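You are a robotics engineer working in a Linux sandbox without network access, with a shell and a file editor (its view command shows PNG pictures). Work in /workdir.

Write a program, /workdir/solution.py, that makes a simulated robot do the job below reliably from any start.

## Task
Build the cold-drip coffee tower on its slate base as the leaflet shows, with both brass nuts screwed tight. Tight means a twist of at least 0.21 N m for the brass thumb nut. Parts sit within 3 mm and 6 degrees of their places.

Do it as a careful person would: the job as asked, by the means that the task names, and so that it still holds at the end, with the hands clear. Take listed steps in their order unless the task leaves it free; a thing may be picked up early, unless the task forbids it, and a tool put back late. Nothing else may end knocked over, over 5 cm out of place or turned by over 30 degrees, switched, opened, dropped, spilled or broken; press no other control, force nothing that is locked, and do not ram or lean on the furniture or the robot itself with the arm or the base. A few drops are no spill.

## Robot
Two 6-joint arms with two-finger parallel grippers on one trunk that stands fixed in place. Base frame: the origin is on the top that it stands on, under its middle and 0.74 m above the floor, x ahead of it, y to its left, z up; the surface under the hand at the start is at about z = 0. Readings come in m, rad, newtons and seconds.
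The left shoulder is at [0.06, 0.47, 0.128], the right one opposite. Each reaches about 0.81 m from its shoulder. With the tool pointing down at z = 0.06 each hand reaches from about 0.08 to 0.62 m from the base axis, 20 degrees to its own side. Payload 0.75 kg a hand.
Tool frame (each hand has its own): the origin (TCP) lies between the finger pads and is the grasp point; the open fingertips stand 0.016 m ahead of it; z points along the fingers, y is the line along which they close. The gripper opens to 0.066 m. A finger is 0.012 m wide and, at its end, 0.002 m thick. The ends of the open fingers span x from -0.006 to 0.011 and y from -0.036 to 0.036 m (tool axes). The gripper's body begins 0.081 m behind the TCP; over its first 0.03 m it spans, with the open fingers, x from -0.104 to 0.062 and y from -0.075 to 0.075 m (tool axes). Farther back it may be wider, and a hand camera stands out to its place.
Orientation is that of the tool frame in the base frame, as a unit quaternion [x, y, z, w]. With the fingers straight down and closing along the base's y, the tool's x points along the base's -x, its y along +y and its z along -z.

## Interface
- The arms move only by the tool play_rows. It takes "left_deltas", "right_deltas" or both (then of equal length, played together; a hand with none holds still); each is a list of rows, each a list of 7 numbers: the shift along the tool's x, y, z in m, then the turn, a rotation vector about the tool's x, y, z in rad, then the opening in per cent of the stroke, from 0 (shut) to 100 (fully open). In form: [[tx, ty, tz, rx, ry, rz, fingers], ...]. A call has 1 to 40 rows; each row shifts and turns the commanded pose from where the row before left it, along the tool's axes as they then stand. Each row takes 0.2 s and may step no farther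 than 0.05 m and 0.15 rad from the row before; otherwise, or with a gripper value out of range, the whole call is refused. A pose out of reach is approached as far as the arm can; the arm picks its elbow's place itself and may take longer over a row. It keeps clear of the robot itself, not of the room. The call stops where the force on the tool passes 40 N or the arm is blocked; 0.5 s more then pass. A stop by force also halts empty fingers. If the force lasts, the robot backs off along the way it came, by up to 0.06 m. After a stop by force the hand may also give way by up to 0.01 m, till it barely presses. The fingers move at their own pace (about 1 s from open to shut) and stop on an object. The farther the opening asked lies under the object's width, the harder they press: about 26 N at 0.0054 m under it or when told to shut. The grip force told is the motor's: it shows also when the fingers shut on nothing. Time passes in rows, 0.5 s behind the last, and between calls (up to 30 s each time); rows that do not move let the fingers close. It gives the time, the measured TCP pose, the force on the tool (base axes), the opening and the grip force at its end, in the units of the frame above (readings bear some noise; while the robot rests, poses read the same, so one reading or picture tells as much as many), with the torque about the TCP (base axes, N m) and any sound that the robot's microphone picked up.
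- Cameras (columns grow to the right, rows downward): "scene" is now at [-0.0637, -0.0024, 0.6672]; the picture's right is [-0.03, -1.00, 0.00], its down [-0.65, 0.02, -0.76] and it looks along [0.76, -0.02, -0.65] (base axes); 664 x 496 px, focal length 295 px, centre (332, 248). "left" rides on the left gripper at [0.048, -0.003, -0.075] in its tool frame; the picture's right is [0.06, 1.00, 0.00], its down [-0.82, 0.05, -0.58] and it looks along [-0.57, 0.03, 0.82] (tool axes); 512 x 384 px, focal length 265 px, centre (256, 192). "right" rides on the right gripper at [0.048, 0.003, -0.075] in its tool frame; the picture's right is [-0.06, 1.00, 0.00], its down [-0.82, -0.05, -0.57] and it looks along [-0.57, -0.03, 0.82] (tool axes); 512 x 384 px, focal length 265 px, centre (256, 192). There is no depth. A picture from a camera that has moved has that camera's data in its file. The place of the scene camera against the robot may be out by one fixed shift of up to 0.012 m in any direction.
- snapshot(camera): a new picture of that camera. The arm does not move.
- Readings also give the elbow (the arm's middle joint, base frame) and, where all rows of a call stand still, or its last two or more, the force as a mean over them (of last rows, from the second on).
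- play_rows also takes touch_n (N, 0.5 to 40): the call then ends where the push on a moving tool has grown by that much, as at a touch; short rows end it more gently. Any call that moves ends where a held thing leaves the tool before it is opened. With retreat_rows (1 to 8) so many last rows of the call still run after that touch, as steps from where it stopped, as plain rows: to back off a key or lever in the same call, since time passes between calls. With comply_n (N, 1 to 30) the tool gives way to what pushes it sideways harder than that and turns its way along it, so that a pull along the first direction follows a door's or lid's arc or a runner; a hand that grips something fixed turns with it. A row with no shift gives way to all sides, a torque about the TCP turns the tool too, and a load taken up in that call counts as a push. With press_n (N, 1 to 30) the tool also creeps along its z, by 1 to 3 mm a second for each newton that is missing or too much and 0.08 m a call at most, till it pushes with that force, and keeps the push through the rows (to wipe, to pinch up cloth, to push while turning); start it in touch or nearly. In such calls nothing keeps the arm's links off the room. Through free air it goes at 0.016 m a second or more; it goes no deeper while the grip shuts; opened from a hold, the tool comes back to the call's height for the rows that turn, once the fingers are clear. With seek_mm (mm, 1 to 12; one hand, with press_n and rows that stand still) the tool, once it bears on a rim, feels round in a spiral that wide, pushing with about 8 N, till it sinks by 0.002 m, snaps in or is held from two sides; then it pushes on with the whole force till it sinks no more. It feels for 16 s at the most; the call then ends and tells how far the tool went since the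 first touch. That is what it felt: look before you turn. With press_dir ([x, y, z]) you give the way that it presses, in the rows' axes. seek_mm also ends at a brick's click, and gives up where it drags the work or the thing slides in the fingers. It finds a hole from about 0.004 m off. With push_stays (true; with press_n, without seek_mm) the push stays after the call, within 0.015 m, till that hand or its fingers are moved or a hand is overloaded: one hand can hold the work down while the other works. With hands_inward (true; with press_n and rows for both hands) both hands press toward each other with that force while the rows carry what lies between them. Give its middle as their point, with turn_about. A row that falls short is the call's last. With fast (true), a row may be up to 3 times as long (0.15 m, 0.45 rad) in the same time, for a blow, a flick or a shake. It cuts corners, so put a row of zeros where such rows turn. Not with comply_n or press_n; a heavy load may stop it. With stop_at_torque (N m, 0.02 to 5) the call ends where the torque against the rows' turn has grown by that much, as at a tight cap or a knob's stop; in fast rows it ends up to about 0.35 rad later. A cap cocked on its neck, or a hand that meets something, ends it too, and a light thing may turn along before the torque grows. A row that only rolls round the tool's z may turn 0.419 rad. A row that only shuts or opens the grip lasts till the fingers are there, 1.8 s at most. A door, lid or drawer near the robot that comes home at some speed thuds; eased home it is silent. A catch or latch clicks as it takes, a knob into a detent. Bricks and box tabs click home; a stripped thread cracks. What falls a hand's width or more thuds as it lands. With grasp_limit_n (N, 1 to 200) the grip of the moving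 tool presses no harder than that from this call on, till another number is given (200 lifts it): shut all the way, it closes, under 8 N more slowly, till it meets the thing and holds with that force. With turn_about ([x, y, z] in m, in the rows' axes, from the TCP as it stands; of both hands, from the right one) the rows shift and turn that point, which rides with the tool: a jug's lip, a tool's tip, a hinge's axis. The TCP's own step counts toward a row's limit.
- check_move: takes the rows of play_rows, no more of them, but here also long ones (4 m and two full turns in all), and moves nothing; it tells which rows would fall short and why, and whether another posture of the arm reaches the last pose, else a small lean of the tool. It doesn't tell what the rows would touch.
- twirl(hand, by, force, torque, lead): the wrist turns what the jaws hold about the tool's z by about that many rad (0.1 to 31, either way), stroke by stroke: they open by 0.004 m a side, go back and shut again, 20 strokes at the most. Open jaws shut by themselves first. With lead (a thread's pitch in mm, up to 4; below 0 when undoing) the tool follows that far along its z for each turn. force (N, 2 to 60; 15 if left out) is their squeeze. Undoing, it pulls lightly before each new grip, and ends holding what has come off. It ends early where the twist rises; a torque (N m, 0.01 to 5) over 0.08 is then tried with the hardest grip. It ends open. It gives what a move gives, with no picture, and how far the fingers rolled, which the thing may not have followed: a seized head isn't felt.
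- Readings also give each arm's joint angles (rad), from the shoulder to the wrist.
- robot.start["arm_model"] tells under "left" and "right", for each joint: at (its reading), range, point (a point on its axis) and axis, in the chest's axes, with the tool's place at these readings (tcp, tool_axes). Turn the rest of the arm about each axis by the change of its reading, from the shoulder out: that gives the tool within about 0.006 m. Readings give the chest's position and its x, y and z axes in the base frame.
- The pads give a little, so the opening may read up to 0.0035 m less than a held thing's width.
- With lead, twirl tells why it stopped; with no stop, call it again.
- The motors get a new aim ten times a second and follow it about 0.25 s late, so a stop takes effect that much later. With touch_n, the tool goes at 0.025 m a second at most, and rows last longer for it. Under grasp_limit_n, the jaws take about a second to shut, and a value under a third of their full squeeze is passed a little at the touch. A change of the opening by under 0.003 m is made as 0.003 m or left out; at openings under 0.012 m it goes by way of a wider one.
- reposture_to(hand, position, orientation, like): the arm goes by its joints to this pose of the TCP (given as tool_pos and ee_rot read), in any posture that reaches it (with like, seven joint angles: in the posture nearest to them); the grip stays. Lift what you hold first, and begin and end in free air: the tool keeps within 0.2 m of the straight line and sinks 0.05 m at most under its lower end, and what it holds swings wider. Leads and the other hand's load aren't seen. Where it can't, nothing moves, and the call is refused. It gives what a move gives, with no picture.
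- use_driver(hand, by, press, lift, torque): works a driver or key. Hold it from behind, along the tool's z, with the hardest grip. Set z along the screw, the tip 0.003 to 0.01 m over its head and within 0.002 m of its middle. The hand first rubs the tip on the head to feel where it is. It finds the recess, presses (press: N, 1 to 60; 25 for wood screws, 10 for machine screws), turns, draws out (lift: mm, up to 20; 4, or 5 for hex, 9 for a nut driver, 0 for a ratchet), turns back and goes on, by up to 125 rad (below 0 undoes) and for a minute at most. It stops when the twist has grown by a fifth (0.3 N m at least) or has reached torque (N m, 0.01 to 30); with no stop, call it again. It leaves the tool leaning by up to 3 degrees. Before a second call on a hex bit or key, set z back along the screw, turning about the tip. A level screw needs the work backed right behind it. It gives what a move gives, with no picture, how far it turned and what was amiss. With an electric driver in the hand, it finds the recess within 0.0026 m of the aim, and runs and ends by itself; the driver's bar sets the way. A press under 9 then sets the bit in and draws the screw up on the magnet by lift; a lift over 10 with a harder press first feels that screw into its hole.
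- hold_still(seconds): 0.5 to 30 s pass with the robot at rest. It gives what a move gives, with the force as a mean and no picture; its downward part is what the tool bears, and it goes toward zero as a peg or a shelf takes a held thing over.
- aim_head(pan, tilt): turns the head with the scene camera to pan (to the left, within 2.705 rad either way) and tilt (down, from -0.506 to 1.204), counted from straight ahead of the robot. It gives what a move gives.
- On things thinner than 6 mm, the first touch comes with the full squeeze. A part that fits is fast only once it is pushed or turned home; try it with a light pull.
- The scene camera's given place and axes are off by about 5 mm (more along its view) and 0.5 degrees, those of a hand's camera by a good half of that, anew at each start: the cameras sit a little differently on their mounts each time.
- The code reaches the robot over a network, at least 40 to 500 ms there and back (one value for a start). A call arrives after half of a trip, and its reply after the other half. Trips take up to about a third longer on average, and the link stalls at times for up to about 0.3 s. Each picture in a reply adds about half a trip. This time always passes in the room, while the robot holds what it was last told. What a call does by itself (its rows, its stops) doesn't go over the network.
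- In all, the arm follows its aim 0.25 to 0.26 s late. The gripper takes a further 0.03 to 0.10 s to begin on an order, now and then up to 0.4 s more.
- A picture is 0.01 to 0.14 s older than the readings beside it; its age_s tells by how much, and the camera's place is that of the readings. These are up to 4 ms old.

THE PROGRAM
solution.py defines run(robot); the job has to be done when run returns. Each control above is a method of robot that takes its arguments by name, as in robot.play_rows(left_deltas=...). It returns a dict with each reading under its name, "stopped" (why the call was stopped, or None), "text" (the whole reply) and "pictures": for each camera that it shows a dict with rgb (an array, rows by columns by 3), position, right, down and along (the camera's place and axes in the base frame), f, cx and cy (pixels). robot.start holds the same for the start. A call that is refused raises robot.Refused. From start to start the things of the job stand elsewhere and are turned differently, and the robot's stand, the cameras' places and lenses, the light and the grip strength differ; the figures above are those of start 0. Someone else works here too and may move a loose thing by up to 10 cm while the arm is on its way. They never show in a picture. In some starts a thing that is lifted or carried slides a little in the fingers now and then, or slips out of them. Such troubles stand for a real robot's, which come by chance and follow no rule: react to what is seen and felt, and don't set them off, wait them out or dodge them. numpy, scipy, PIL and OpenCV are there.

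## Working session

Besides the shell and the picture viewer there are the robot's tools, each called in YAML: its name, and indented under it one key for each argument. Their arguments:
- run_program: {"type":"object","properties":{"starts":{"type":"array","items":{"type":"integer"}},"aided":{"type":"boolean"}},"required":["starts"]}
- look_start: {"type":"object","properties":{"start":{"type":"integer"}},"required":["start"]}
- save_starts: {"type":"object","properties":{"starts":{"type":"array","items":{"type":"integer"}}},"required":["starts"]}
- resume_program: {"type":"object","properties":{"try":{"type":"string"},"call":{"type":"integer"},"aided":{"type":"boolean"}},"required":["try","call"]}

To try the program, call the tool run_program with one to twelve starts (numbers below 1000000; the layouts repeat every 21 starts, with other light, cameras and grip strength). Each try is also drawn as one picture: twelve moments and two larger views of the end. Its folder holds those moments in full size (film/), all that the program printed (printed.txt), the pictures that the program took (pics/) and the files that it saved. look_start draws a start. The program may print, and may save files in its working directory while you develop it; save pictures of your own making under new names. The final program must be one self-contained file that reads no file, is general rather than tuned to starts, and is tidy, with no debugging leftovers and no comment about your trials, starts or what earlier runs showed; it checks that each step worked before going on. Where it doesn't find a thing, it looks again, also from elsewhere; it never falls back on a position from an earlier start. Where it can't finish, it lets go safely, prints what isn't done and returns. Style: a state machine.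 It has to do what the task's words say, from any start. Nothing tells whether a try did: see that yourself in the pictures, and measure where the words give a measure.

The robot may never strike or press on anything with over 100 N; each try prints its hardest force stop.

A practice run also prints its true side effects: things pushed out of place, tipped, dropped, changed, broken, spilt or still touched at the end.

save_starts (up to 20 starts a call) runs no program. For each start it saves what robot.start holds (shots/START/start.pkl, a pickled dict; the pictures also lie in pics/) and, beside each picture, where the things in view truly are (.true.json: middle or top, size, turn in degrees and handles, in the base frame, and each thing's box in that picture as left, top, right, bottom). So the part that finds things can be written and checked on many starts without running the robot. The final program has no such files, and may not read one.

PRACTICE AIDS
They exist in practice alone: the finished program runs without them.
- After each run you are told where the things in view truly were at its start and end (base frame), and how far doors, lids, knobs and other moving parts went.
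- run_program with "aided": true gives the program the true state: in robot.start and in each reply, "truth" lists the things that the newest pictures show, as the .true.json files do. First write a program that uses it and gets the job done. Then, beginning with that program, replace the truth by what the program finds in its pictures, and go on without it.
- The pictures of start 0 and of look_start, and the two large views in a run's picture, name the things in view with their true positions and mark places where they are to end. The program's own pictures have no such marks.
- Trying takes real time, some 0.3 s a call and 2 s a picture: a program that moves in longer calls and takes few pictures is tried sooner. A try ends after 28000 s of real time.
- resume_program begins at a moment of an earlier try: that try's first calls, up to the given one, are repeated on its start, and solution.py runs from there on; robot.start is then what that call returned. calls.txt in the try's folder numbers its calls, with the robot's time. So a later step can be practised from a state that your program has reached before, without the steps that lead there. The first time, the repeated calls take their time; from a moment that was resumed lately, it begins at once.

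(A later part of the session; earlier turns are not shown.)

```bash
cd /workdir && ls && wc -l src/* && cat src/50_bench.py
```

```text
__pycache__
acc.py
aid.py
am.py
b1.pkl
b1.py
b1c.pkl
b2.pkl
b2.py
build.py
bundle.py
camerr.pkl
camerr.py
col.pkl
col.py
ctl.py
d.py
dev.py
drag1.py
drag2.py
drift.py
dry.py
e.py
e1_.py
e8a.py
e8b.py
e8c.py
ed.py
f1.py
f2.py
f3.py
f3.sh
f4.py
f5.py
fg.py
fingercal.py
fl.py
full.py
g1.py
g2.py
g3.py
g4.py
g5.py
h1.py
harness.py
kin.py
lefts.py
legs.py
lg.sh
main1.py
mock.py
mounts.pkl
nut1.py
nut2.py
nut3.py
nut4.py
nuts.py
nuty.py
nutz.py
ov.py
p1.py
p2.py
pics
pics.py
plot.py
prof.py
puts.py
rec.py
replay.py
rp.py
runs
s1.py
shapes.py
sheet.py
shots
simc.py
slips.py
sol.py
solution.py
src
start0
sv.py
t.py
t1.py
t2.py
t2_.py
t3.py
t4.py
t5.py
t6.py
t7.py
t8.py
tab.py
tilts.py
tm.py
top.py
u1.py
u2.py
u3.py
u4.py
u5.py
u6.py
u7.py
u8.py
u9.py
v
vis.py
vt.py
w1.py
worlds
zoom.py
   110 src/10_frames.py
    59 src/15_kinematics.py
   184 src/20_solids.py
    70 src/25_things.py
   125 src/27_kinds.py
   161 src/30_fitting.py
   201 src/35_scene.py
   208 src/38_finding.py
   192 src/40_arm.py
   289 src/45_planning.py
    97 src/47_siting.py
   261 src/50_bench.py
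   296 src/60_skills.py
   190 src/70_machine.py
  2443 total
# ---------------------------------------------------------------- the bench: what stands where, and looking

def polar(side, bearing, radius, height, lean, roll):
    """A tool pose given from a shoulder, angles in degrees."""
    point = SHOULDERS[side] * (1, 1, 0) + compass(bearing * DEG) * radius + UP * height
    return frame(point, tool_axes(bearing * DEG, lean * DEG, roll * DEG))


PARKED = {"left": (40, 0.3, 0.32, 0, 0), "right": (-40, 0.3, 0.32, 0, 0)}
SURVEY = {"left": [(-25, 0.5, 0.29, 40, 160), (-40, 0.56, 0.29, 55, 160), (-10, 0.26, 0.29, 55, 160),
                   (10, 0.34, 0.29, 10, 90), (10, 0.26, 0.29, 10, 90), (-10, 0.26, 0.29, -10, 0)],
          "right": [(25, 0.46, 0.29, 40, -160), (0, 0.42, 0.29, 10, -90), (-10, 0.26, 0.29, 10, -90),
                    (30, 0.34, 0.31, 0, 0)]}
GAZES = [(0.12, 0.85), (-0.1, 0.75), (0.25, 0.95)]
REGIONS = [(0.5, 0.25), (0.55, 0), (0.5, -0.3), (0.4, 0.45), (0.25, 0.3), (0.35, 0), (0.25, -0.35)]


class Bench:
    """The robot and the things: those whose places are known, those built into the tower and those lost from sight."""

    def __init__(self, robot):
        self.robot, self.scene = robot, Scene()
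        self.arms = [Arm(robot, side, self.scene) for side in SHOULDERS]
        self.things, self.built, self.lost = [], [], []
        self.losses, self.gazes = Counter(), deque(GAZES)
        self.head = self.base = None

    def add(self, thing, doubt):
        self.things.append(self.scene.add(thing, doubt))

    def lose(self, thing):
        self.scene.put(thing, None, thing.pose, spread(0, 0))
        self.things.remove(thing)
        self.lost.append(thing)
        self.losses[thing.kind] += 1

    def besides(self, *some):
        return [thing for thing in self.things if thing not in some]

    def loose(self, kind):
        return [thing for thing in self.besides(*self.built) if thing.kind is kind]

    def missing(self):
        return list((Counter(step.kind for step in STEPS) - Counter(thing.kind for thing in self.things)).elements())

    def landmarks(self):
        return [thing for thing in self.besides(*(arm.load for arm in self.arms))
                if thing in self.built or not thing.kind.round and thing.kind.name != "leaflet"]

    def other(self, arm):
        return self.arms[arm is self.arms[0]]

    def room(self, arm):
        load = arm.load and (arm.load.solid, inverse(arm.pose) @ arm.load.pose)
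        return Room(arm, self.besides(arm.load) + self.other(arm).limbs(), max(arm.width, arm.opening), load)

    def move(self, arm, pose):
        goal = arm.solve(pose)
        route = goal is not None and self.room(arm).route(goal)
        if not route:
            raise Setback(f"there is no free way for the {arm.side} arm")
        arm.follow(route)

    def park(self, arm):
        pose = polar(arm.side, *PARKED[arm.side])
        if norm(step_between(arm.pose, pose)[:3]) > 50 * MM:
            self.move(arm, pose)

    def travel(self, arm, pose):
        """Parks the other arm and brings this one to a pose, its jaws open unless it has a load."""
        self.park(self.other(arm))
        arm.opening = 0 if arm.load else FULL_OPEN
        self.move(arm, pose)

    def limbs_in(self, view):
        return [limb for arm in self.arms for limb in arm.limbs() if limb is not view.camera.parent]

    def fit(self, view, bodies, **options):
        others = [body for body in self.things + self.limbs_in(view) if body not in bodies]
        return {body: trace for (_, body), trace in self.scene.fit([view], bodies, others, **options).items()}

    def fit_widely(self, view, bodies, guesses, **options):
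        """Fits from several guesses, keeps the best fit and returns its support."""
        before, outcomes = self.scene.memory(), []
        for guess in range(guesses):
            self.scene.recall(before)
            traces = self.fit(view, bodies, guess=guess, reaches=(12, 7, 4, 2), **options).values()
            outcomes.append((support(traces), self.scene.memory()))
        share, memory = best(outcomes)[0]
        self.scene.recall(memory)
        return share

    def steady(self):
        """Lets each built part lie anywhere within its play again, whatever earlier pictures made of it."""
        for part, step in zip(self.built, STEPS):
            self.scene.put(part, self.base, self.base.pose @ step.home, step.play)

    def register(self, arm, view, unsure=None):
        """Ties the hand's place to the landmarks, but for one that may have moved. If they misfit, all is doubted."""
        marks = [thing for thing in self.landmarks() if thing is not unsure]
        self.steady()
        self.fit(view, list(arm.fingers.values()))
        before = self.scene.memory()
        traces = self.fit(view, marks).values()
        if any(trace.length > 150 and trace.support < 0.45 for trace in traces):
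            plain = self.scene.memory()
            self.scene.recall(before)
            arm.unsettle(3)
            for mark in set(marks) - set(self.built):
                self.scene.loosen(mark, mark.kind.doubt(3))
            if self.fit_widely(view, marks, 5, slide=16) < support(traces) + 0.06:
                self.scene.recall(plain)

    def frozen(self, view):
        """A copy of the view with its camera and the arms fixed where they stand now."""
        limbs, view = self.limbs_in(view), copy(view)
        view.camera = Body(None, view.camera.pose)
        view.screens = [(limb.solid, inverse(view.camera.pose) @ limb.pose) for limb in limbs]
        return view

    def audit(self, view, spot):
        """Gives up for lost what should show plainly near a spot and does not."""
        view = self.frozen(view)
        for thing in self.besides(*self.built, *(arm.load for arm in self.arms)):
            if not (thing.kind.sink or thing is self.base) or norm(thing.centre - spot) > thing.solid.radius + 0.11:
                continue
            search = Search([view], self.besides(thing))
            skin = carry(thing.pose, thing.solid.skin(6 * MM))
            upper = skin[skin[:, 2] > thing.centre[2]]
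            plain = len(search.sights(view, upper)[0]) > 0.6 * len(upper)
            if plain and search.judged(thing)[0] < 0.25 / (1 + self.losses[thing.kind] / 2):
                self.lose(thing)
        if self.lost:
            raise Setback(f"the {self.lost[0].kind.name} is not where it was")

    def overview(self):
        if not self.head:
            pan, tilt = self.gazes[0]
            self.robot.aim_head(pan=pan, tilt=tilt)
        picture = self.robot.snapshot(camera="scene")["pictures"]["scene"]
        self.head = self.head or self.scene.add(Body(None, camera_pose(picture)), spread(12, 0.6))
        return View(picture, self.head)

    def locate(self, kind, view, known):
        """One of the big things in the head's view. If it does not show, the head is turned for the next look."""
        share, thing = Search([view], known).sweep(kind)
        if share < Search.FAINT:
            self.head = None
            self.gazes.rotate(-1)
            raise Setback(f"the {kind.name} is not in sight")
        return thing

    def survey(self):
        """Finds the big things from the head, calibrates the arms on them and returns the views."""
        self.things = [self.locate(KINDS["leaflet"], self.overview(), [])]
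        for arm in self.arms:
            self.park(arm)
            self.scene.loosen(arm.shoulder, spread((12, 12, 0), 0))
        self.things, view = [], self.overview()
        for name in GROUNDS:
            self.add(self.locate(KINDS[name], view, self.things), spread((6, 6, 0), (0, 0, 1.5)) * (name != "base"))
        leaflet, base = self.things[:2]
        self.scene.fit([view], self.things)
        views = [self.calibrate(arm, count, leaflet) for arm in self.arms for count in range(len(SURVEY[arm.side]))]
        view.camera, self.base = Body(None, self.head.pose), base
        return [view, *views]

    def calibrate(self, arm, count, leaflet):
        self.travel(arm, polar(arm.side, *SURVEY[arm.side][count]))
        view = arm.view()
        if count:
            arm.unsettle(2 / count ** 2)
            self.register(arm, view)
        else:
            self.fit(view, list(arm.fingers.values()), slide=20, reaches=(10, 6, 4, 2))
            self.fit_widely(view, self.landmarks(), 9, slide=45, rolls=range(-12, 13, 2))
        self.fit(view, [leaflet])
        return self.frozen(view)

    def vantage(self, rooms, point, distance, dullness):
        """The visit in one of these rooms that sees a point best. Dullness rates the side that it is seen from."""
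        around = [thing for thing in self.things if not thing.covers(point)]
        around += [limb for arm in self.arms if arm.load for limb in arm.limbs()]

        def drawback(visit):
            eye = carry(visit.pose, visit.arm.camera.local[:3, 3])
            hidden = not len(unhidden(point[None] - eye, [(body.solid, shifted(body.pose, -eye)) for body in around]))
            return dullness(unit(eye - point)) + 5 * hidden + stride(visit.arm.angles, visit.path[0])

        return cheapest([visit for room in rooms for visit in viewpoints(room, point, distance)], extra=drawback)

    def look_at(self, point, distance, count):
        """Views of a point from that many sides, or the head's view if no hand gets near."""
        rooms = [Room(arm, self.things + self.lost, FULL_OPEN) for arm in self.arms if not arm.load]
        views = []

        def dullness(side):
            alike = sum(np.exp(-(angle_between(side, view.camera.pose[:3, 3] - point) / 0.7) ** 2) for view in views)
            return 4 * (angle_between(side, UP) - 40 * DEG) ** 2 + 4 * alike

        for _ in range(count):
            visit = self.vantage(rooms, point, distance, dullness)
            if visit:
                self.travel(visit.arm, visit.pose)
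                view = visit.arm.view()
                self.register(visit.arm, view)
                views.append(self.frozen(view))
        return views or [self.frozen(self.overview())]

    def post_lookout(self, arm, point):
        """Brings the other arm to where its camera sees this one's load from the side, and returns it, or None."""
        lookout, across = self.other(arm), arm.pose[:3, 1]
        room = self.room(lookout)
        room.margins += 20 * MM
        visit = self.vantage([room], point, 0.24, lambda side: 8 * (1 - abs(side @ across)) + 6 * (side[2] - 0.35) ** 2)
        route = visit and self.room(lookout).route(visit.path[0])
        if not route:
            return None
        lookout.follow(route)
        return lookout

    def spot(self, views, thorough):
        """Adds the missing parts that show in these views, the doubtful and the toppled ones after a closer look."""
        for merit, thing in best(Search(views, self.things).parts(self.missing(), thorough), len(STEPS)):
            toppled = thing.kind.round and thing.pose[2, 2] < 0.95
            if Search.FAINT < merit and (merit < Search.SURE or toppled):
                close = Search(self.look_at(thing.centre, 0.24, 2), self.things)
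                merit, thing = close.examine(thing.kind, thing.centre, thing.yaw, thorough)
            if merit > Search.LIKELY:
                self.add(thing, thing.kind.doubt(2))

    def recover_base(self):
        for arm in self.arms:
            self.park(arm)
        found = self.locate(self.base.kind, self.frozen(self.overview()), self.besides(*self.built))
        yaw = self.base.yaw + wrap(found.yaw - self.base.yaw, np.pi)
        self.scene.put(self.base, None, frame(found.pose[:3, 3], rot_z(yaw)), self.base.kind.doubt(4))
        self.lost.remove(self.base)
        self.things.append(self.base)
        self.look_at(self.base.centre, 0.35, 2)

    def recover_part(self, part):
        """Looks for a lost part where it was, and on the table round there."""
        views = self.look_at(part.centre, 0.27, 3)
        self.lost.remove(part)
        merit, found = Search(views, self.things).near(part)
        if merit > Search.LIKELY:
            self.add(found, part.kind.doubt(1.5))
        elif part.centre[2] > 0.08:
            views += self.look_at(part.centre * (1, 1, 0.1), 0.35, 3)
        self.spot(views + [self.frozen(self.overview())], False)

    def hunt(self, kind):
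        """Looks over the table, region by region, till no part of a kind is missing."""
        for x, y in REGIONS:
            if kind in self.missing():
                views = self.look_at(np.array([x, y, 0.02]), 0.35, 3) + [self.frozen(self.overview())]
                self.spot(views, False)
                self.spot(views, True)
```

```bash
cd /workdir && cat src/60_skills.py
```

```text
# ---------------------------------------------------------------- handling things

class Workshop(Bench):
    """Takes, puts and drags."""

    def approach(self, thing, visit):
        """Brings the open jaws round a thing, looking twice on the way."""
        arm, local = visit.arm, inverse(thing.pose) @ visit.pose
        self.travel(arm, backed(visit.pose))
        view = arm.view()
        self.scene.loosen(thing, thing.kind.doubt(1.5))
        self.register(arm, view, thing)
        self.audit(view, thing.centre)
        self.fit(view, [thing], slide=12, reaches=(8, 4, 2))
        arm.glide(backed(thing.pose @ local, 30 * MM))
        self.fit(arm.view(), [thing])
        arm.opening = visit.hold.opening
        for back, within in ((14 * MM, 1.5 * MM), (0, 0.8 * MM)):
            arm.glide(backed(thing.pose @ local, back), 5 * MM)
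            arm.settle(backed(thing.pose @ local, back), within=within)

    @staticmethod
    def shut(arm, thing, hold):
        arm.grip(0)
        if not -5 * MM < arm.width - hold.width < 2 * MM:
            raise Setback(f"the jaws missed the {thing.kind.name}")

    def take(self, part, taking):
        arm = taking.arm
        self.approach(part, taking)
        self.shut(arm, part, taking.hold)
        held = inverse(arm.pose) @ part.pose
        held[1, 3] -= carry(held, (inverse(held) @ frame(PAD))[:3, 3] * part.kind.spine)[1]
        arm.load = part
        self.lay_in_hand(arm, arm.pose @ held)
        arm.glide(shifted(arm.pose, UP * LIFT), 6 * MM)
        self.check_load(arm)

    def lay_in_hand(self, arm, pose):
        """Takes the load to lie at about this pose, give or take what the pads allow."""
        self.scene.put(arm.grasp, arm.tool, arm.pose @ frame(PAD), spread((1.2, 0.5, 1.2), (1.5, 3.5, 1)))
        self.scene.put(arm.load, arm.grasp, pose, spread(0, 0))

    def check_load(self, arm, lookout=None):
        """Looks how the load lies and where the hand is, also through a lookout's camera. Returns the hand's view."""
        view = arm.view()
        self.fit_load(arm, view)
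        self.register(arm, view)
        if lookout:
            side_view = lookout.view()
            self.jostle()
            self.register(lookout, side_view)
            self.fit_load(arm, side_view)
        return view

    def fit_load(self, arm, view):
        """Takes the load to lie about as it did, unless it fits clearly better as slipped."""
        part, before, outcomes = arm.load, self.scene.memory(), []
        for handicap, passes, pose in ((0, 1, arm.pose @ frame(PAD) @ part.local), (0.11, 2, self.slipped(arm, view))):
            self.scene.recall(before)
            for _ in range(passes):
                self.lay_in_hand(arm, pose)
                trace = self.fit(view, [part], reaches=(12, 7, 4, 2))[part]
                pose = part.pose
            outcomes.append((support([trace]) - handicap, self.scene.memory()))
        self.scene.recall(best(outcomes)[0][1])

    def slipped(self, arm, view):
        """The load's pose after the slide and the pivot between the pads that lay it best on the view's edges."""
        part, slides = arm.load, np.arange(-16, 17, 2) * MM
        poses = [arm.pose @ frame(PAD, rot_y(pivot * DEG)) @ frame(-PAD) @ inverse(arm.pose) @ part.pose
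                 for pivot in range(-64, 65, 4)]
        search = Search([self.frozen(view)], self.besides(part))
        return best(search.tries(part.kind, poses, lattice(slides, [0], slides) @ arm.pose[:3, :3].T))[0][1].pose

    @staticmethod
    def hold_of(arm, slack):
        return Hold(inverse(arm.load.pose) @ arm.pose, arm.width + 1 * MM, slack=slack)

    @staticmethod
    def seating(arm, place, near):
        """The tool pose, close to a given one, that has the load at its place."""
        held, pose = inverse(arm.pose) @ arm.load.pose, place.pose
        axes = (inverse(pose) @ near @ held)[:3, :3]
        spin = np.arctan2(axes[1, 0] - axes[0, 1], axes[0, 0] + axes[1, 1])
        if not place.kind.round:
            spin -= wrap(spin, 2 * np.pi / place.kind.folds)
        return pose @ frame(axes=rot_z(spin)) @ inverse(held)

    def put(self, place, putting):
        """Brings the load over a place, lets it down there, feeling round if it sticks, and leaves it."""
        arm, height, lookout = putting.arm, place.sink + 4 * MM, None
        hover = UP * (place.sink + HOVER)
        self.travel(arm, backed(shifted(putting.pose, hover)))
        self.audit(self.check_load(arm), place.centre)
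        if norm(step_between(putting.pose, self.seating(arm, place, putting.pose)) / spread(8, 9)) > 1:
            raise Setback(f"the {place.kind.name} has shifted in the hand")
        arm.glide(shifted(self.seating(arm, place, putting.pose), hover))
        for attempt in range(8):
            if attempt == 1 and place.kind.name != "post":  # a post's flats lie truer on the pads than a camera tells
                lookout = self.post_lookout(arm, place.pose[:3, 3] + hover)
            self.check_load(arm, lookout)
            aside = compass(2.4 * attempt) * 0.6 * MM * np.sqrt(max(0, attempt - 1))
            goal = shifted(self.seating(arm, place, putting.pose), aside)
            left = self.lower(arm, goal, height, place.sink)
            self.jostle()
            if left < min(place.sink / 2, 5 * MM):
                return self.leave(arm, place, putting.hold)
            height = min(left + 5 * MM, place.sink + 4 * MM)
            arm.glide(shifted(goal, UP * height), 3 * MM)
        arm.glide(shifted(goal, hover), 4 * MM)
        raise Setback(f"the {place.kind.name} does not go down")

    def lower(self, arm, goal, height, sink):
        """Lets the load down from a height over a tool pose till it rests, and returns the height that is left.

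        A wrist that bears down gives way and lets the fingers creep forward, so the aim then draws back.
        """
        foot = carry(inverse(arm.pose) @ arm.load.pose, UP * arm.load.solid.corners[:, 2].min())
        arm.settle(shifted(goal, UP * height), foot, 0.9 * MM)
        left = wanted = -arm.miss(goal, foot)[2]
        stalls = 0
        while stalls < (3 if left > 1.5 * MM else 1) and left > -3 * MM:
            wanted = min(wanted, left + 2 * MM) - (10 if 12 * MM < left < sink - 28 * MM else 5) * MM
            stuck = stalls == 2
            wanted = max(wanted, left - (6 if stuck else 10) * MM)
            pressed = max(0, (left if stuck else 0) - wanted)
            pose = shifted(goal, UP * wanted - goal[:3, 2] * (0.4, 0.4, 0) * pressed)
            if stuck:
                self.rock(arm, pose, foot)
            else:
                arm.nudge(pose, foot, free=False)
            before, left = left, -arm.miss(goal, foot)[2]
            stalls = max(2 * (arm.press > 13), (stalls + 1) * (before - left < 1 * MM))
            if before - left > 3 * MM:
                arm.learn()
        return left

    @staticmethod
    def rock(arm, pose, foot):
        """Tilts and twists the load a little about its foot, round a tool pose, so that it cannot stay cocked."""
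        angle = min(2.5 * DEG, 1 * MM / arm.load.solid.corners[:, 0].max())
        spins = [angle * np.sin(phase / 4) * (compass(phase) + UP * np.sin(1.5 * phase))
                 for phase in np.linspace(0, 4 * np.pi, 25)]
        arm.trace([nudged(pose @ frame(foot), np.r_[0, 0, 0, spin]) @ frame(-foot) for spin in spins])

    def jostle(self):
        """Allows for the tower having been nudged."""
        self.scene.loosen(self.base, self.base.kind.doubt(1))

    def leave(self, arm, place, hold):
        """Lets go of the load, backs off and looks how it has come to rest."""
        part, arm.load = arm.load, None
        self.scene.put(part, place.parent, place.pose, part.kind.doubt(2))
        self.release(arm, hold.opening)
        view = arm.view()
        self.register(arm, view, part)
        if self.fit(view, [part])[part].support < 0.45:
            self.lose(part)
        return part

    def abandon(self, arm):
        """Lets the load down right where it is, till it rests on something, and lets go."""
        height = arm.load.centre[2]
        self.lower(arm, shifted(arm.pose, -UP * height), height, 0)
        self.lose(arm.load)
        arm.load = None
        self.release(arm, arm.width + 10 * MM)

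    def release(self, arm, opening):
        arm.grip(opening)
        self.withdraw(arm, -arm.pose[:3, 2])

    @staticmethod
    def withdraw(arm, direction):
        """Goes straight out of close quarters, as far as the arm reaches."""
        for distance in np.linspace(LOOK_BACK, 10 * MM, 7):
            path = arm.straight(arm.pose, shifted(arm.pose, direction * distance), 6 * MM)
            if path:
                return arm.follow(path)

    def drag(self, visit, course):
        """Sets the shut fingertips into a socket and draws the base along by it. It is then to be found anew."""
        arm, start = visit.arm, self.base.pose
        self.approach(self.base, visit)
        course = carry(self.base.pose @ inverse(start), course)
        self.lose(self.base)
        arm.nudge(shifted(arm.pose, -UP * 8 * MM), TIP, free=False)
        for _ in range(2):
            arm.shove(UP * 0, 9)
        self.tow(arm, course)
        arm.relax()
        self.withdraw(arm, UP)

    @staticmethod
    def tow(arm, course):
        """Takes the fingertips along a course. Where the waist is too weak, they work in and out to edge it on."""
        floor, side = carry(arm.pose, TIP)[2], 1
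        for _ in range(len(course) + 12):
            tip = carry(arm.pose, TIP)
            ahead = (course - tip) * (1, 1, 0)
            nearest = np.linalg.norm(ahead, axis=1).argmin()
            if nearest == len(course) - 1 or norm(ahead[nearest]) > 22 * MM or abs(tip[2] - floor) > 3.3 * MM:
                return
            outward = unit((tip - SHOULDERS[arm.side]) * (1, 1, 0))
            way = unit(ahead[min(nearest + 3, len(course) - 1)])
            if abs(arm.aim[0] - arm.angles[0]) > 0.8 * arm.WAIST_LEAD:
                side = -side if -side * ahead[nearest] @ outward > 4 * MM else side
                way += outward * (side - way @ outward)
            else:
                side = 1 if way @ outward > 0 else -1
            arm.shove(way * min(norm(ahead[-1]) + 5 * MM, 15 * MM), 7 + 2 * max(0, tip[2] - floor) / MM)

    def make_safe(self, arm):
        """After a setback: finds out whether a load is still there, and takes the hand out of close quarters."""
        part, arm.load = arm.load, None
        arm.grip(0 if part or arm.width < EMPTY else max(arm.opening, arm.width + 10 * MM))
        if part and arm.width < EMPTY:
            self.lose(part)
        else:
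            arm.load = part
        if self.room(arm).gaps(arm.angles).min() < 10 * MM:
            self.withdraw(arm, UP if arm.load else -arm.pose[:3, 2])


class Spanner:
    """A hand that turns a nut on its post stroke by stroke, leaning round it."""

    def __init__(self, shop, nut, seat):
        self.shop, self.nut, self.seat = shop, nut, seat
        self.span, self.visit = best_stroke(shop.arms, seat.pose[:3, 3] - UP * seat.thread / 2, shop.besides(nut))
        if self.span < 17 * DEG:
            raise Setback("there is no room to turn the nut")
        self.arm, self.strokes = self.visit.arm, 0
        self.offset = frame(UP * seat.thread / 2 - seat.centre) @ self.visit.pose

    def pose_at(self, angle):
        return frame(self.nut.centre, rot_z(-angle)) @ self.offset

    def follow_thread(self, angle):
        """Takes the nut to sit on its post, as much lower as that turn brings it."""
        depth = (self.seat.centre - self.nut.centre)[2] + NUT_PITCH * angle / (2 * np.pi)
        pose = shifted(self.seat.pose, -UP * np.clip(depth, -MM, self.seat.thread))
        self.shop.scene.put(self.nut, self.shop.base, pose, spread((0.2, 0.2, 0.5), 0))

    def look(self):
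        view = self.arm.view()
        self.shop.jostle()
        self.shop.register(self.arm, view)
        self.shop.fit(view, [self.nut])

    def swing(self, angle, step, drop=0.0, **options):
        """Swings the hand round the nut to an angle, and tells whether it got there."""
        now = self.span / 2 + wrap(heading(self.offset[:, 1]) - heading(self.arm.pose[:, 1]) - self.span / 2)
        angles = np.linspace(now, angle, int(abs(angle - now) / step) + 2)[1:]
        return self.arm.trace([shifted(self.pose_at(a), -UP * drop) for a in angles], **options)

    def take_hold(self, angle):
        self.arm.grip(self.visit.hold.opening)
        self.swing(angle, 8 * DEG)
        self.arm.learn()
        if self.strokes % 4 == 0:
            self.look()
        self.strokes += 1
        self.arm.settle(self.pose_at(angle), PAD, 1.1 * MM)
        self.shop.shut(self.arm, self.nut, self.visit.hold)

    def run_down(self):
        """One long stroke, which ends where the nut resists. Tells whether it ran free."""
        self.take_hold(0)
        free = self.swing(self.span, 6 * DEG, 2 * MM, stop_at_torque=0.06)
        self.follow_thread(self.span * free)
        return free

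    def tighten(self):
        """One short, slow stroke, till the jaws slip round the nut. Tells whether the nut bore the full twist."""
        self.take_hold(self.span - 16 * DEG)
        bore = not self.swing(self.span, 1 * DEG, stop_at_torque=TIGHT + 0.02)
        if bore:
            self.swing(self.span, 1 * DEG, stop_at_torque=0.35)
        return bore

    def screw_home(self):
        """Runs the nut down, tightens it and tells whether it is tight."""
        self.shop.approach(self.nut, self.visit)
        self.follow_thread(0)
        borne = []
        while len(borne) < (9 if sum(borne) > 2 else 15):
            if self.strokes * self.span > 2 * np.pi * 1.7 * self.seat.thread / NUT_PITCH and not borne:
                raise Setback("the nut turns without getting tight")
            borne = [] if self.run_down() else borne + [self.tighten() for _ in range(3)]
        self.shop.release(self.arm, self.visit.hold.opening)
        self.look()
        return sum(borne) > 1
```

```bash
cd /workdir && cat src/70_machine.py; cat solution.py | head -40; cat ed.py
```

```text
# ---------------------------------------------------------------- the state machine

State = enum.Enum("State", "DECIDE SURVEY SEARCH SITE HAUL PLAN TAKE PUT SET_DOWN SCREW ACCEPT RECOVER FINISH END")


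class Job:
    """Each state is a method that returns the next state. A setback leads to RECOVER, too many of them to FINISH."""
    PATIENCE = 14

    def __init__(self, robot):
        self.robot, self.shop = robot, Workshop(robot)
        self.siting = self.leg = self.way = None
        self.sited = False
        self.tries, self.shunned, self.flaws = 0, [], []

    def run(self):
        state = State.DECIDE
        while state is not State.END and self.tries < 2 * self.PATIENCE:
            try:
                state = getattr(self, state.name.lower())()
            except (Setback, self.robot.Refused) as setback:
                print(f"{state.name}: {setback}")
                self.tries += 1
                state = State.RECOVER
        undone = [f"the {step.kind.name} is not in place" for step in STEPS[len(self.shop.built):]] + self.flaws
        print("Not done: " + "; ".join(undone) if undone else "The tower is built.")

    @property
    def seat(self):
        return Seat(self.shop.base, STEPS[len(self.shop.built)], self.shop.built)

    @property
    def carrier(self):
        return next((arm for arm in self.shop.arms if arm.load), None)

    def planner(self, part):
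        return Planner(self.shop.arms, part, self.shop.things, self.shunned)

    def decide(self):
        if self.tries > self.PATIENCE or len(self.shop.built) == len(STEPS):
            return State.SET_DOWN if self.carrier and self.tries < self.PATIENCE + 5 else State.FINISH
        if not self.shop.base:
            return State.SURVEY
        if self.shop.lost:
            return State.SEARCH
        if self.carrier:
            return State.PUT
        return State.PLAN if self.sited else State.SITE

    def survey(self):
        """Finds all things and calibrates the arms."""
        views = self.shop.survey()
        self.shop.spot(views, False)
        self.shop.spot(views, True)
        for kind in self.shop.missing():
            self.shop.hunt(kind)
        return State.DECIDE

    def search(self):
        """Finds a thing again that is no longer where it was."""
        if self.shop.base in self.shop.lost:
            self.shop.recover_base()
            self.sited = bool(self.shop.built)
        else:
            part, self.siting = self.shop.lost[0], None
            self.shop.recover_part(part)
            self.shop.hunt(part.kind)
        return State.DECIDE

    def site(self):
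        """Weighs whether to haul the base to a better site. Its +x end is taken to be the one ahead or to the left."""
        shop, base = self.shop, self.shop.base
        base.local = frame(base.pose[:3, 3], rot_z(45 * DEG + wrap(base.yaw - 45 * DEG, np.pi)))
        self.siting = self.siting or Siting(shop.arms, shop.besides(base))
        self.leg = self.tries < self.PATIENCE - 3 and self.siting.next_leg(base.pose, 0.5 + 0.25 * self.tries)
        if self.leg:
            return State.HAUL
        self.sited, self.siting, self.tries = True, None, 0
        return State.DECIDE

    def haul(self):
        self.tries += 1
        self.shop.drag(*self.leg)
        return State.DECIDE

    def plan(self):
        """Checks whether the next part is in its seat, and if not, how to bring it there."""
        seat = self.seat
        parts = self.shop.loose(seat.kind)
        for part in parts:
            if seat.has(part, (0, seat.thread)):
                self.way = Way(part=part, place=seat)
                return State.SCREW if seat.thread else State.ACCEPT
        if not parts:
            self.shop.hunt(seat.kind)
            self.tries += self.PATIENCE // 2
            return State.DECIDE
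        ways = [self.planner(part).transfer(part, seat) for part in parts]
        if min(way.cost for way in ways) > 8:
            ways += [self.planner(part).relay(seat) for part in parts]
        ways = [way for way in ways if way.taking] or self.clearing_ways(parts[0])
        if not ways:
            raise Setback(f"there is no way to bring the {seat.kind.name}")
        self.way = min(ways, key=lambda way: way.cost)
        self.tries += 1
        return State.TAKE

    def clearing_ways(self, part):
        """A way to move the nearest neighbour that can be moved away from a part, if there is one."""
        shop = self.shop
        near = [thing for thing in shop.besides(part, *shop.built)
                if thing.kind.sink and norm(thing.centre - part.centre) < 0.12]
        for thing in sorted(near, key=lambda thing: clearance(thing, [part])):
            step = next(step for step in reversed(STEPS) if step.kind is thing.kind)
            way = self.planner(thing).relay(Place(thing.kind, shop.base.pose @ step.local, thing.kind.sink), 0.12)
            if way.taking:
                return [way]
        return []

    def take(self):
        self.shunned.append(self.way.taking.pose)
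        self.way.source = Place(self.way.part.kind, self.way.part.pose, 8 * MM)
        self.shop.take(self.way.part, self.way.taking)
        self.shunned.pop()
        self.way.puts = 0
        return State.PUT

    def put(self):
        """Brings the load to its place, as it now lies in the hand, and checks that it sits there."""
        arm, place = self.carrier, self.way.place
        hold = self.shop.hold_of(arm, self.way.taking.hold.slack)
        puttings = self.planner(arm.load).puttings(arm, hold, place)
        putting = cheapest(puttings, extra=lambda visit: visit.swinging(arm.angles))
        self.way.puts += 1
        if not putting or self.way.puts > 3:
            return State.SET_DOWN
        self.shunned.append(putting.pose)
        part = self.shop.put(place, putting)
        self.shunned.pop()
        if isinstance(place, Seat) and part in self.shop.things and not place.has(part):
            self.shop.lose(part)
        return State.DECIDE

    def set_down(self):
        """Puts the load down on the table."""
        arm = self.carrier
        planner, hold = self.planner(arm.load), self.shop.hold_of(arm, Hold.slack)
        options = [(rest, cost, cheapest(planner.puttings(arm, hold, rest)))
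                   for cost, rest in (*planner.rests(), (3.0, self.way.source))]
        options = [(-cost - putting.cost, (rest, putting)) for rest, cost, putting in options if putting]
        if not options:
            raise Setback(f"there is no room to set the {arm.load.kind.name} down")
        _, (rest, putting) = best(options)[0]
        self.shunned.append(putting.pose)
        self.shop.put(rest, putting)
        return State.DECIDE

    def screw(self):
        """Screws the nut home, and checks that it has come down on the shelf and is tight."""
        nut, seat = self.way.part, self.way.place
        tight = Spanner(self.shop, nut, seat).screw_home()
        if not seat.has(nut, (seat.thread, seat.thread)):
            raise Setback("the nut is stuck short of the shelf")
        if not tight:
            self.flaws.append(f"the jaws slipped on a nut before it bore {TIGHT} N m")
        return State.ACCEPT

    def accept(self):
        self.shop.built.append(self.way.part)
        self.shop.steady()
        self.tries, self.shunned = 0, []
        print(f"The {self.way.part.kind.name} is in place.")
        return State.DECIDE

    def recover(self):
        for arm in self.shop.arms:
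            self.shop.make_safe(arm)
        return State.DECIDE

    def finish(self):
        """Leaves the hands empty and clear of the tower."""
        if self.carrier:
            self.shop.abandon(self.carrier)
        for arm in self.shop.arms:
            self.shop.park(arm)
        return State.END


def run(robot):
    Job(robot).run()
import sys; sys.path.insert(0,'/workdir')
import ed
def run(robot):
    r=robot.snapshot(camera='left'); t=r['truth']; t=t['things'] if isinstance(t,dict) else t
    print([(x['name'][-6:],x['centre'],x.get('tilt')) for x in t if x['name'][-6:] in('funnel','carafe')],robot.start.get('left_force'),robot.start.get('left_joint angles'))
import glob
def path(f): return glob.glob('/workdir/src/%s*'%f)[0] if f[0].isdigit() else f
def sub(f,*pairs):
    f=path(f); s=open(f).read()
    for a,b in zip(pairs[::2],pairs[1::2]):
        assert a in s,(f,a); s=s.replace(a,b)
    open(f,'w').write(s)
def between(f,a,b,new):
    f=path(f); s=open(f).read(); i=s.index(a); j=s.index(b,i+1) if b else len(s); open(f,'w').write(s[:i]+new+s[j:])
```

resume_program:
  try: "036_start64"
  call: 295
  aided: true

```text
start 64: the program ran to its end; ended at 971 s after 1 calls; force stops 0; side effects: none; picture: runs/041_start64/film.png
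truly, at the start (base frame, m): slate tower base middle [0.509, -0.001, 0.013], turned -63.0 degrees; cherry post middle [0.541, -0.436, 0.026], turned 104.0 degrees; cherry post middle [0.529, -0.387, 0.026], turned 104.0 degrees; wide tower shelf middle [0.519, -0.317, 0.021], turned -166.0 degrees; narrow tower shelf middle [0.499, -0.24, 0.021], turned -166.0 degrees; amber glass carafe middle [0.413, 0.163, 0.04], turned -106.0 degrees; china funnel middle [0.66, -0.005, 0.015], turned 147.0 degrees; glass brewing beaker middle [0.437, 0.266, 0.032], turned 92.0 degrees; steel coffee sieve middle [0.527, 0.269, 0.029], turned 92.0 degrees; drip spreader middle [0.616, 0.174, 0.022], turned 92.0 degrees; brass dripper middle [0.524, 0.367, 0.031], turned 92.0 degrees; blue water globe middle [0.432, 0.39, 0.042], turned -73.0 degrees; cherry globe stopper middle [0.609, 0.37, 0.022], turned 92.0 degrees; brass thumb nut middle [0.613, 0.242, 0.017], turned 92.0 degrees; brass thumb nut middle [0.6, 0.292, 0.017], turned 55.0 degrees; coffee tower leaflet middle [0.217, -0.026, 0.133], turned 92.0 degrees
truly, at the end (base frame, m): slate tower base middle [0.461, -0.063, 0.013], turned 4.0 degrees; cherry post middle [0.525, -0.058, 0.119], turned 3.0 degrees; cherry post middle [0.396, -0.068, 0.119], turned 3.0 degrees; wide tower shelf middle [0.519, -0.317, 0.021], turned -166.0 degrees; narrow tower shelf middle [0.499, -0.24, 0.021], turned -166.0 degrees; amber glass carafe middle [0.46, -0.062, 0.052], turned -120.0 degrees; china funnel middle [0.46, -0.062, 0.083], turned 92.0 degrees; glass brewing beaker middle [0.437, 0.266, 0.032], turned 92.0 degrees; steel coffee sieve middle [0.527, 0.269, 0.029], turned 92.0 degrees; brass dripper middle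 [0.524, 0.367, 0.031], turned 92.0 degrees; blue water globe middle [0.432, 0.39, 0.042], turned -73.0 degrees; brass thumb nut middle [0.6, 0.292, 0.017], turned 55.0 degrees; coffee tower leaflet middle [0.217, -0.026, 0.133], turned 92.0 degrees; tower glassware board middle [0.522, 0.269, 0.021], turned 92.0 degrees; tower frame board middle [0.522, -0.332, 0.008], turned 104.0 degrees; small red t-shirt middle [0.529, -0.73, 0.039], its own corners (two of the hem, then the upper outer ends) [[0.574, -0.723, 0.007], [0.533, -0.718, 0.005], [0.48, -0.659, 0.005], [0.552, -0.831, 0.005]], the middle of its top edge [0.476, -0.746, 0.011], 20% lying open
[('carafe', [0.46, -0.062, 0.052], 0), ('funnel', [0.46, -0.062, 0.083], 0)] [8.3, -6.4, -2.7] [0.651, 0.541, 0.0, 1.478, 1.346, 0.726, -1.791]
```

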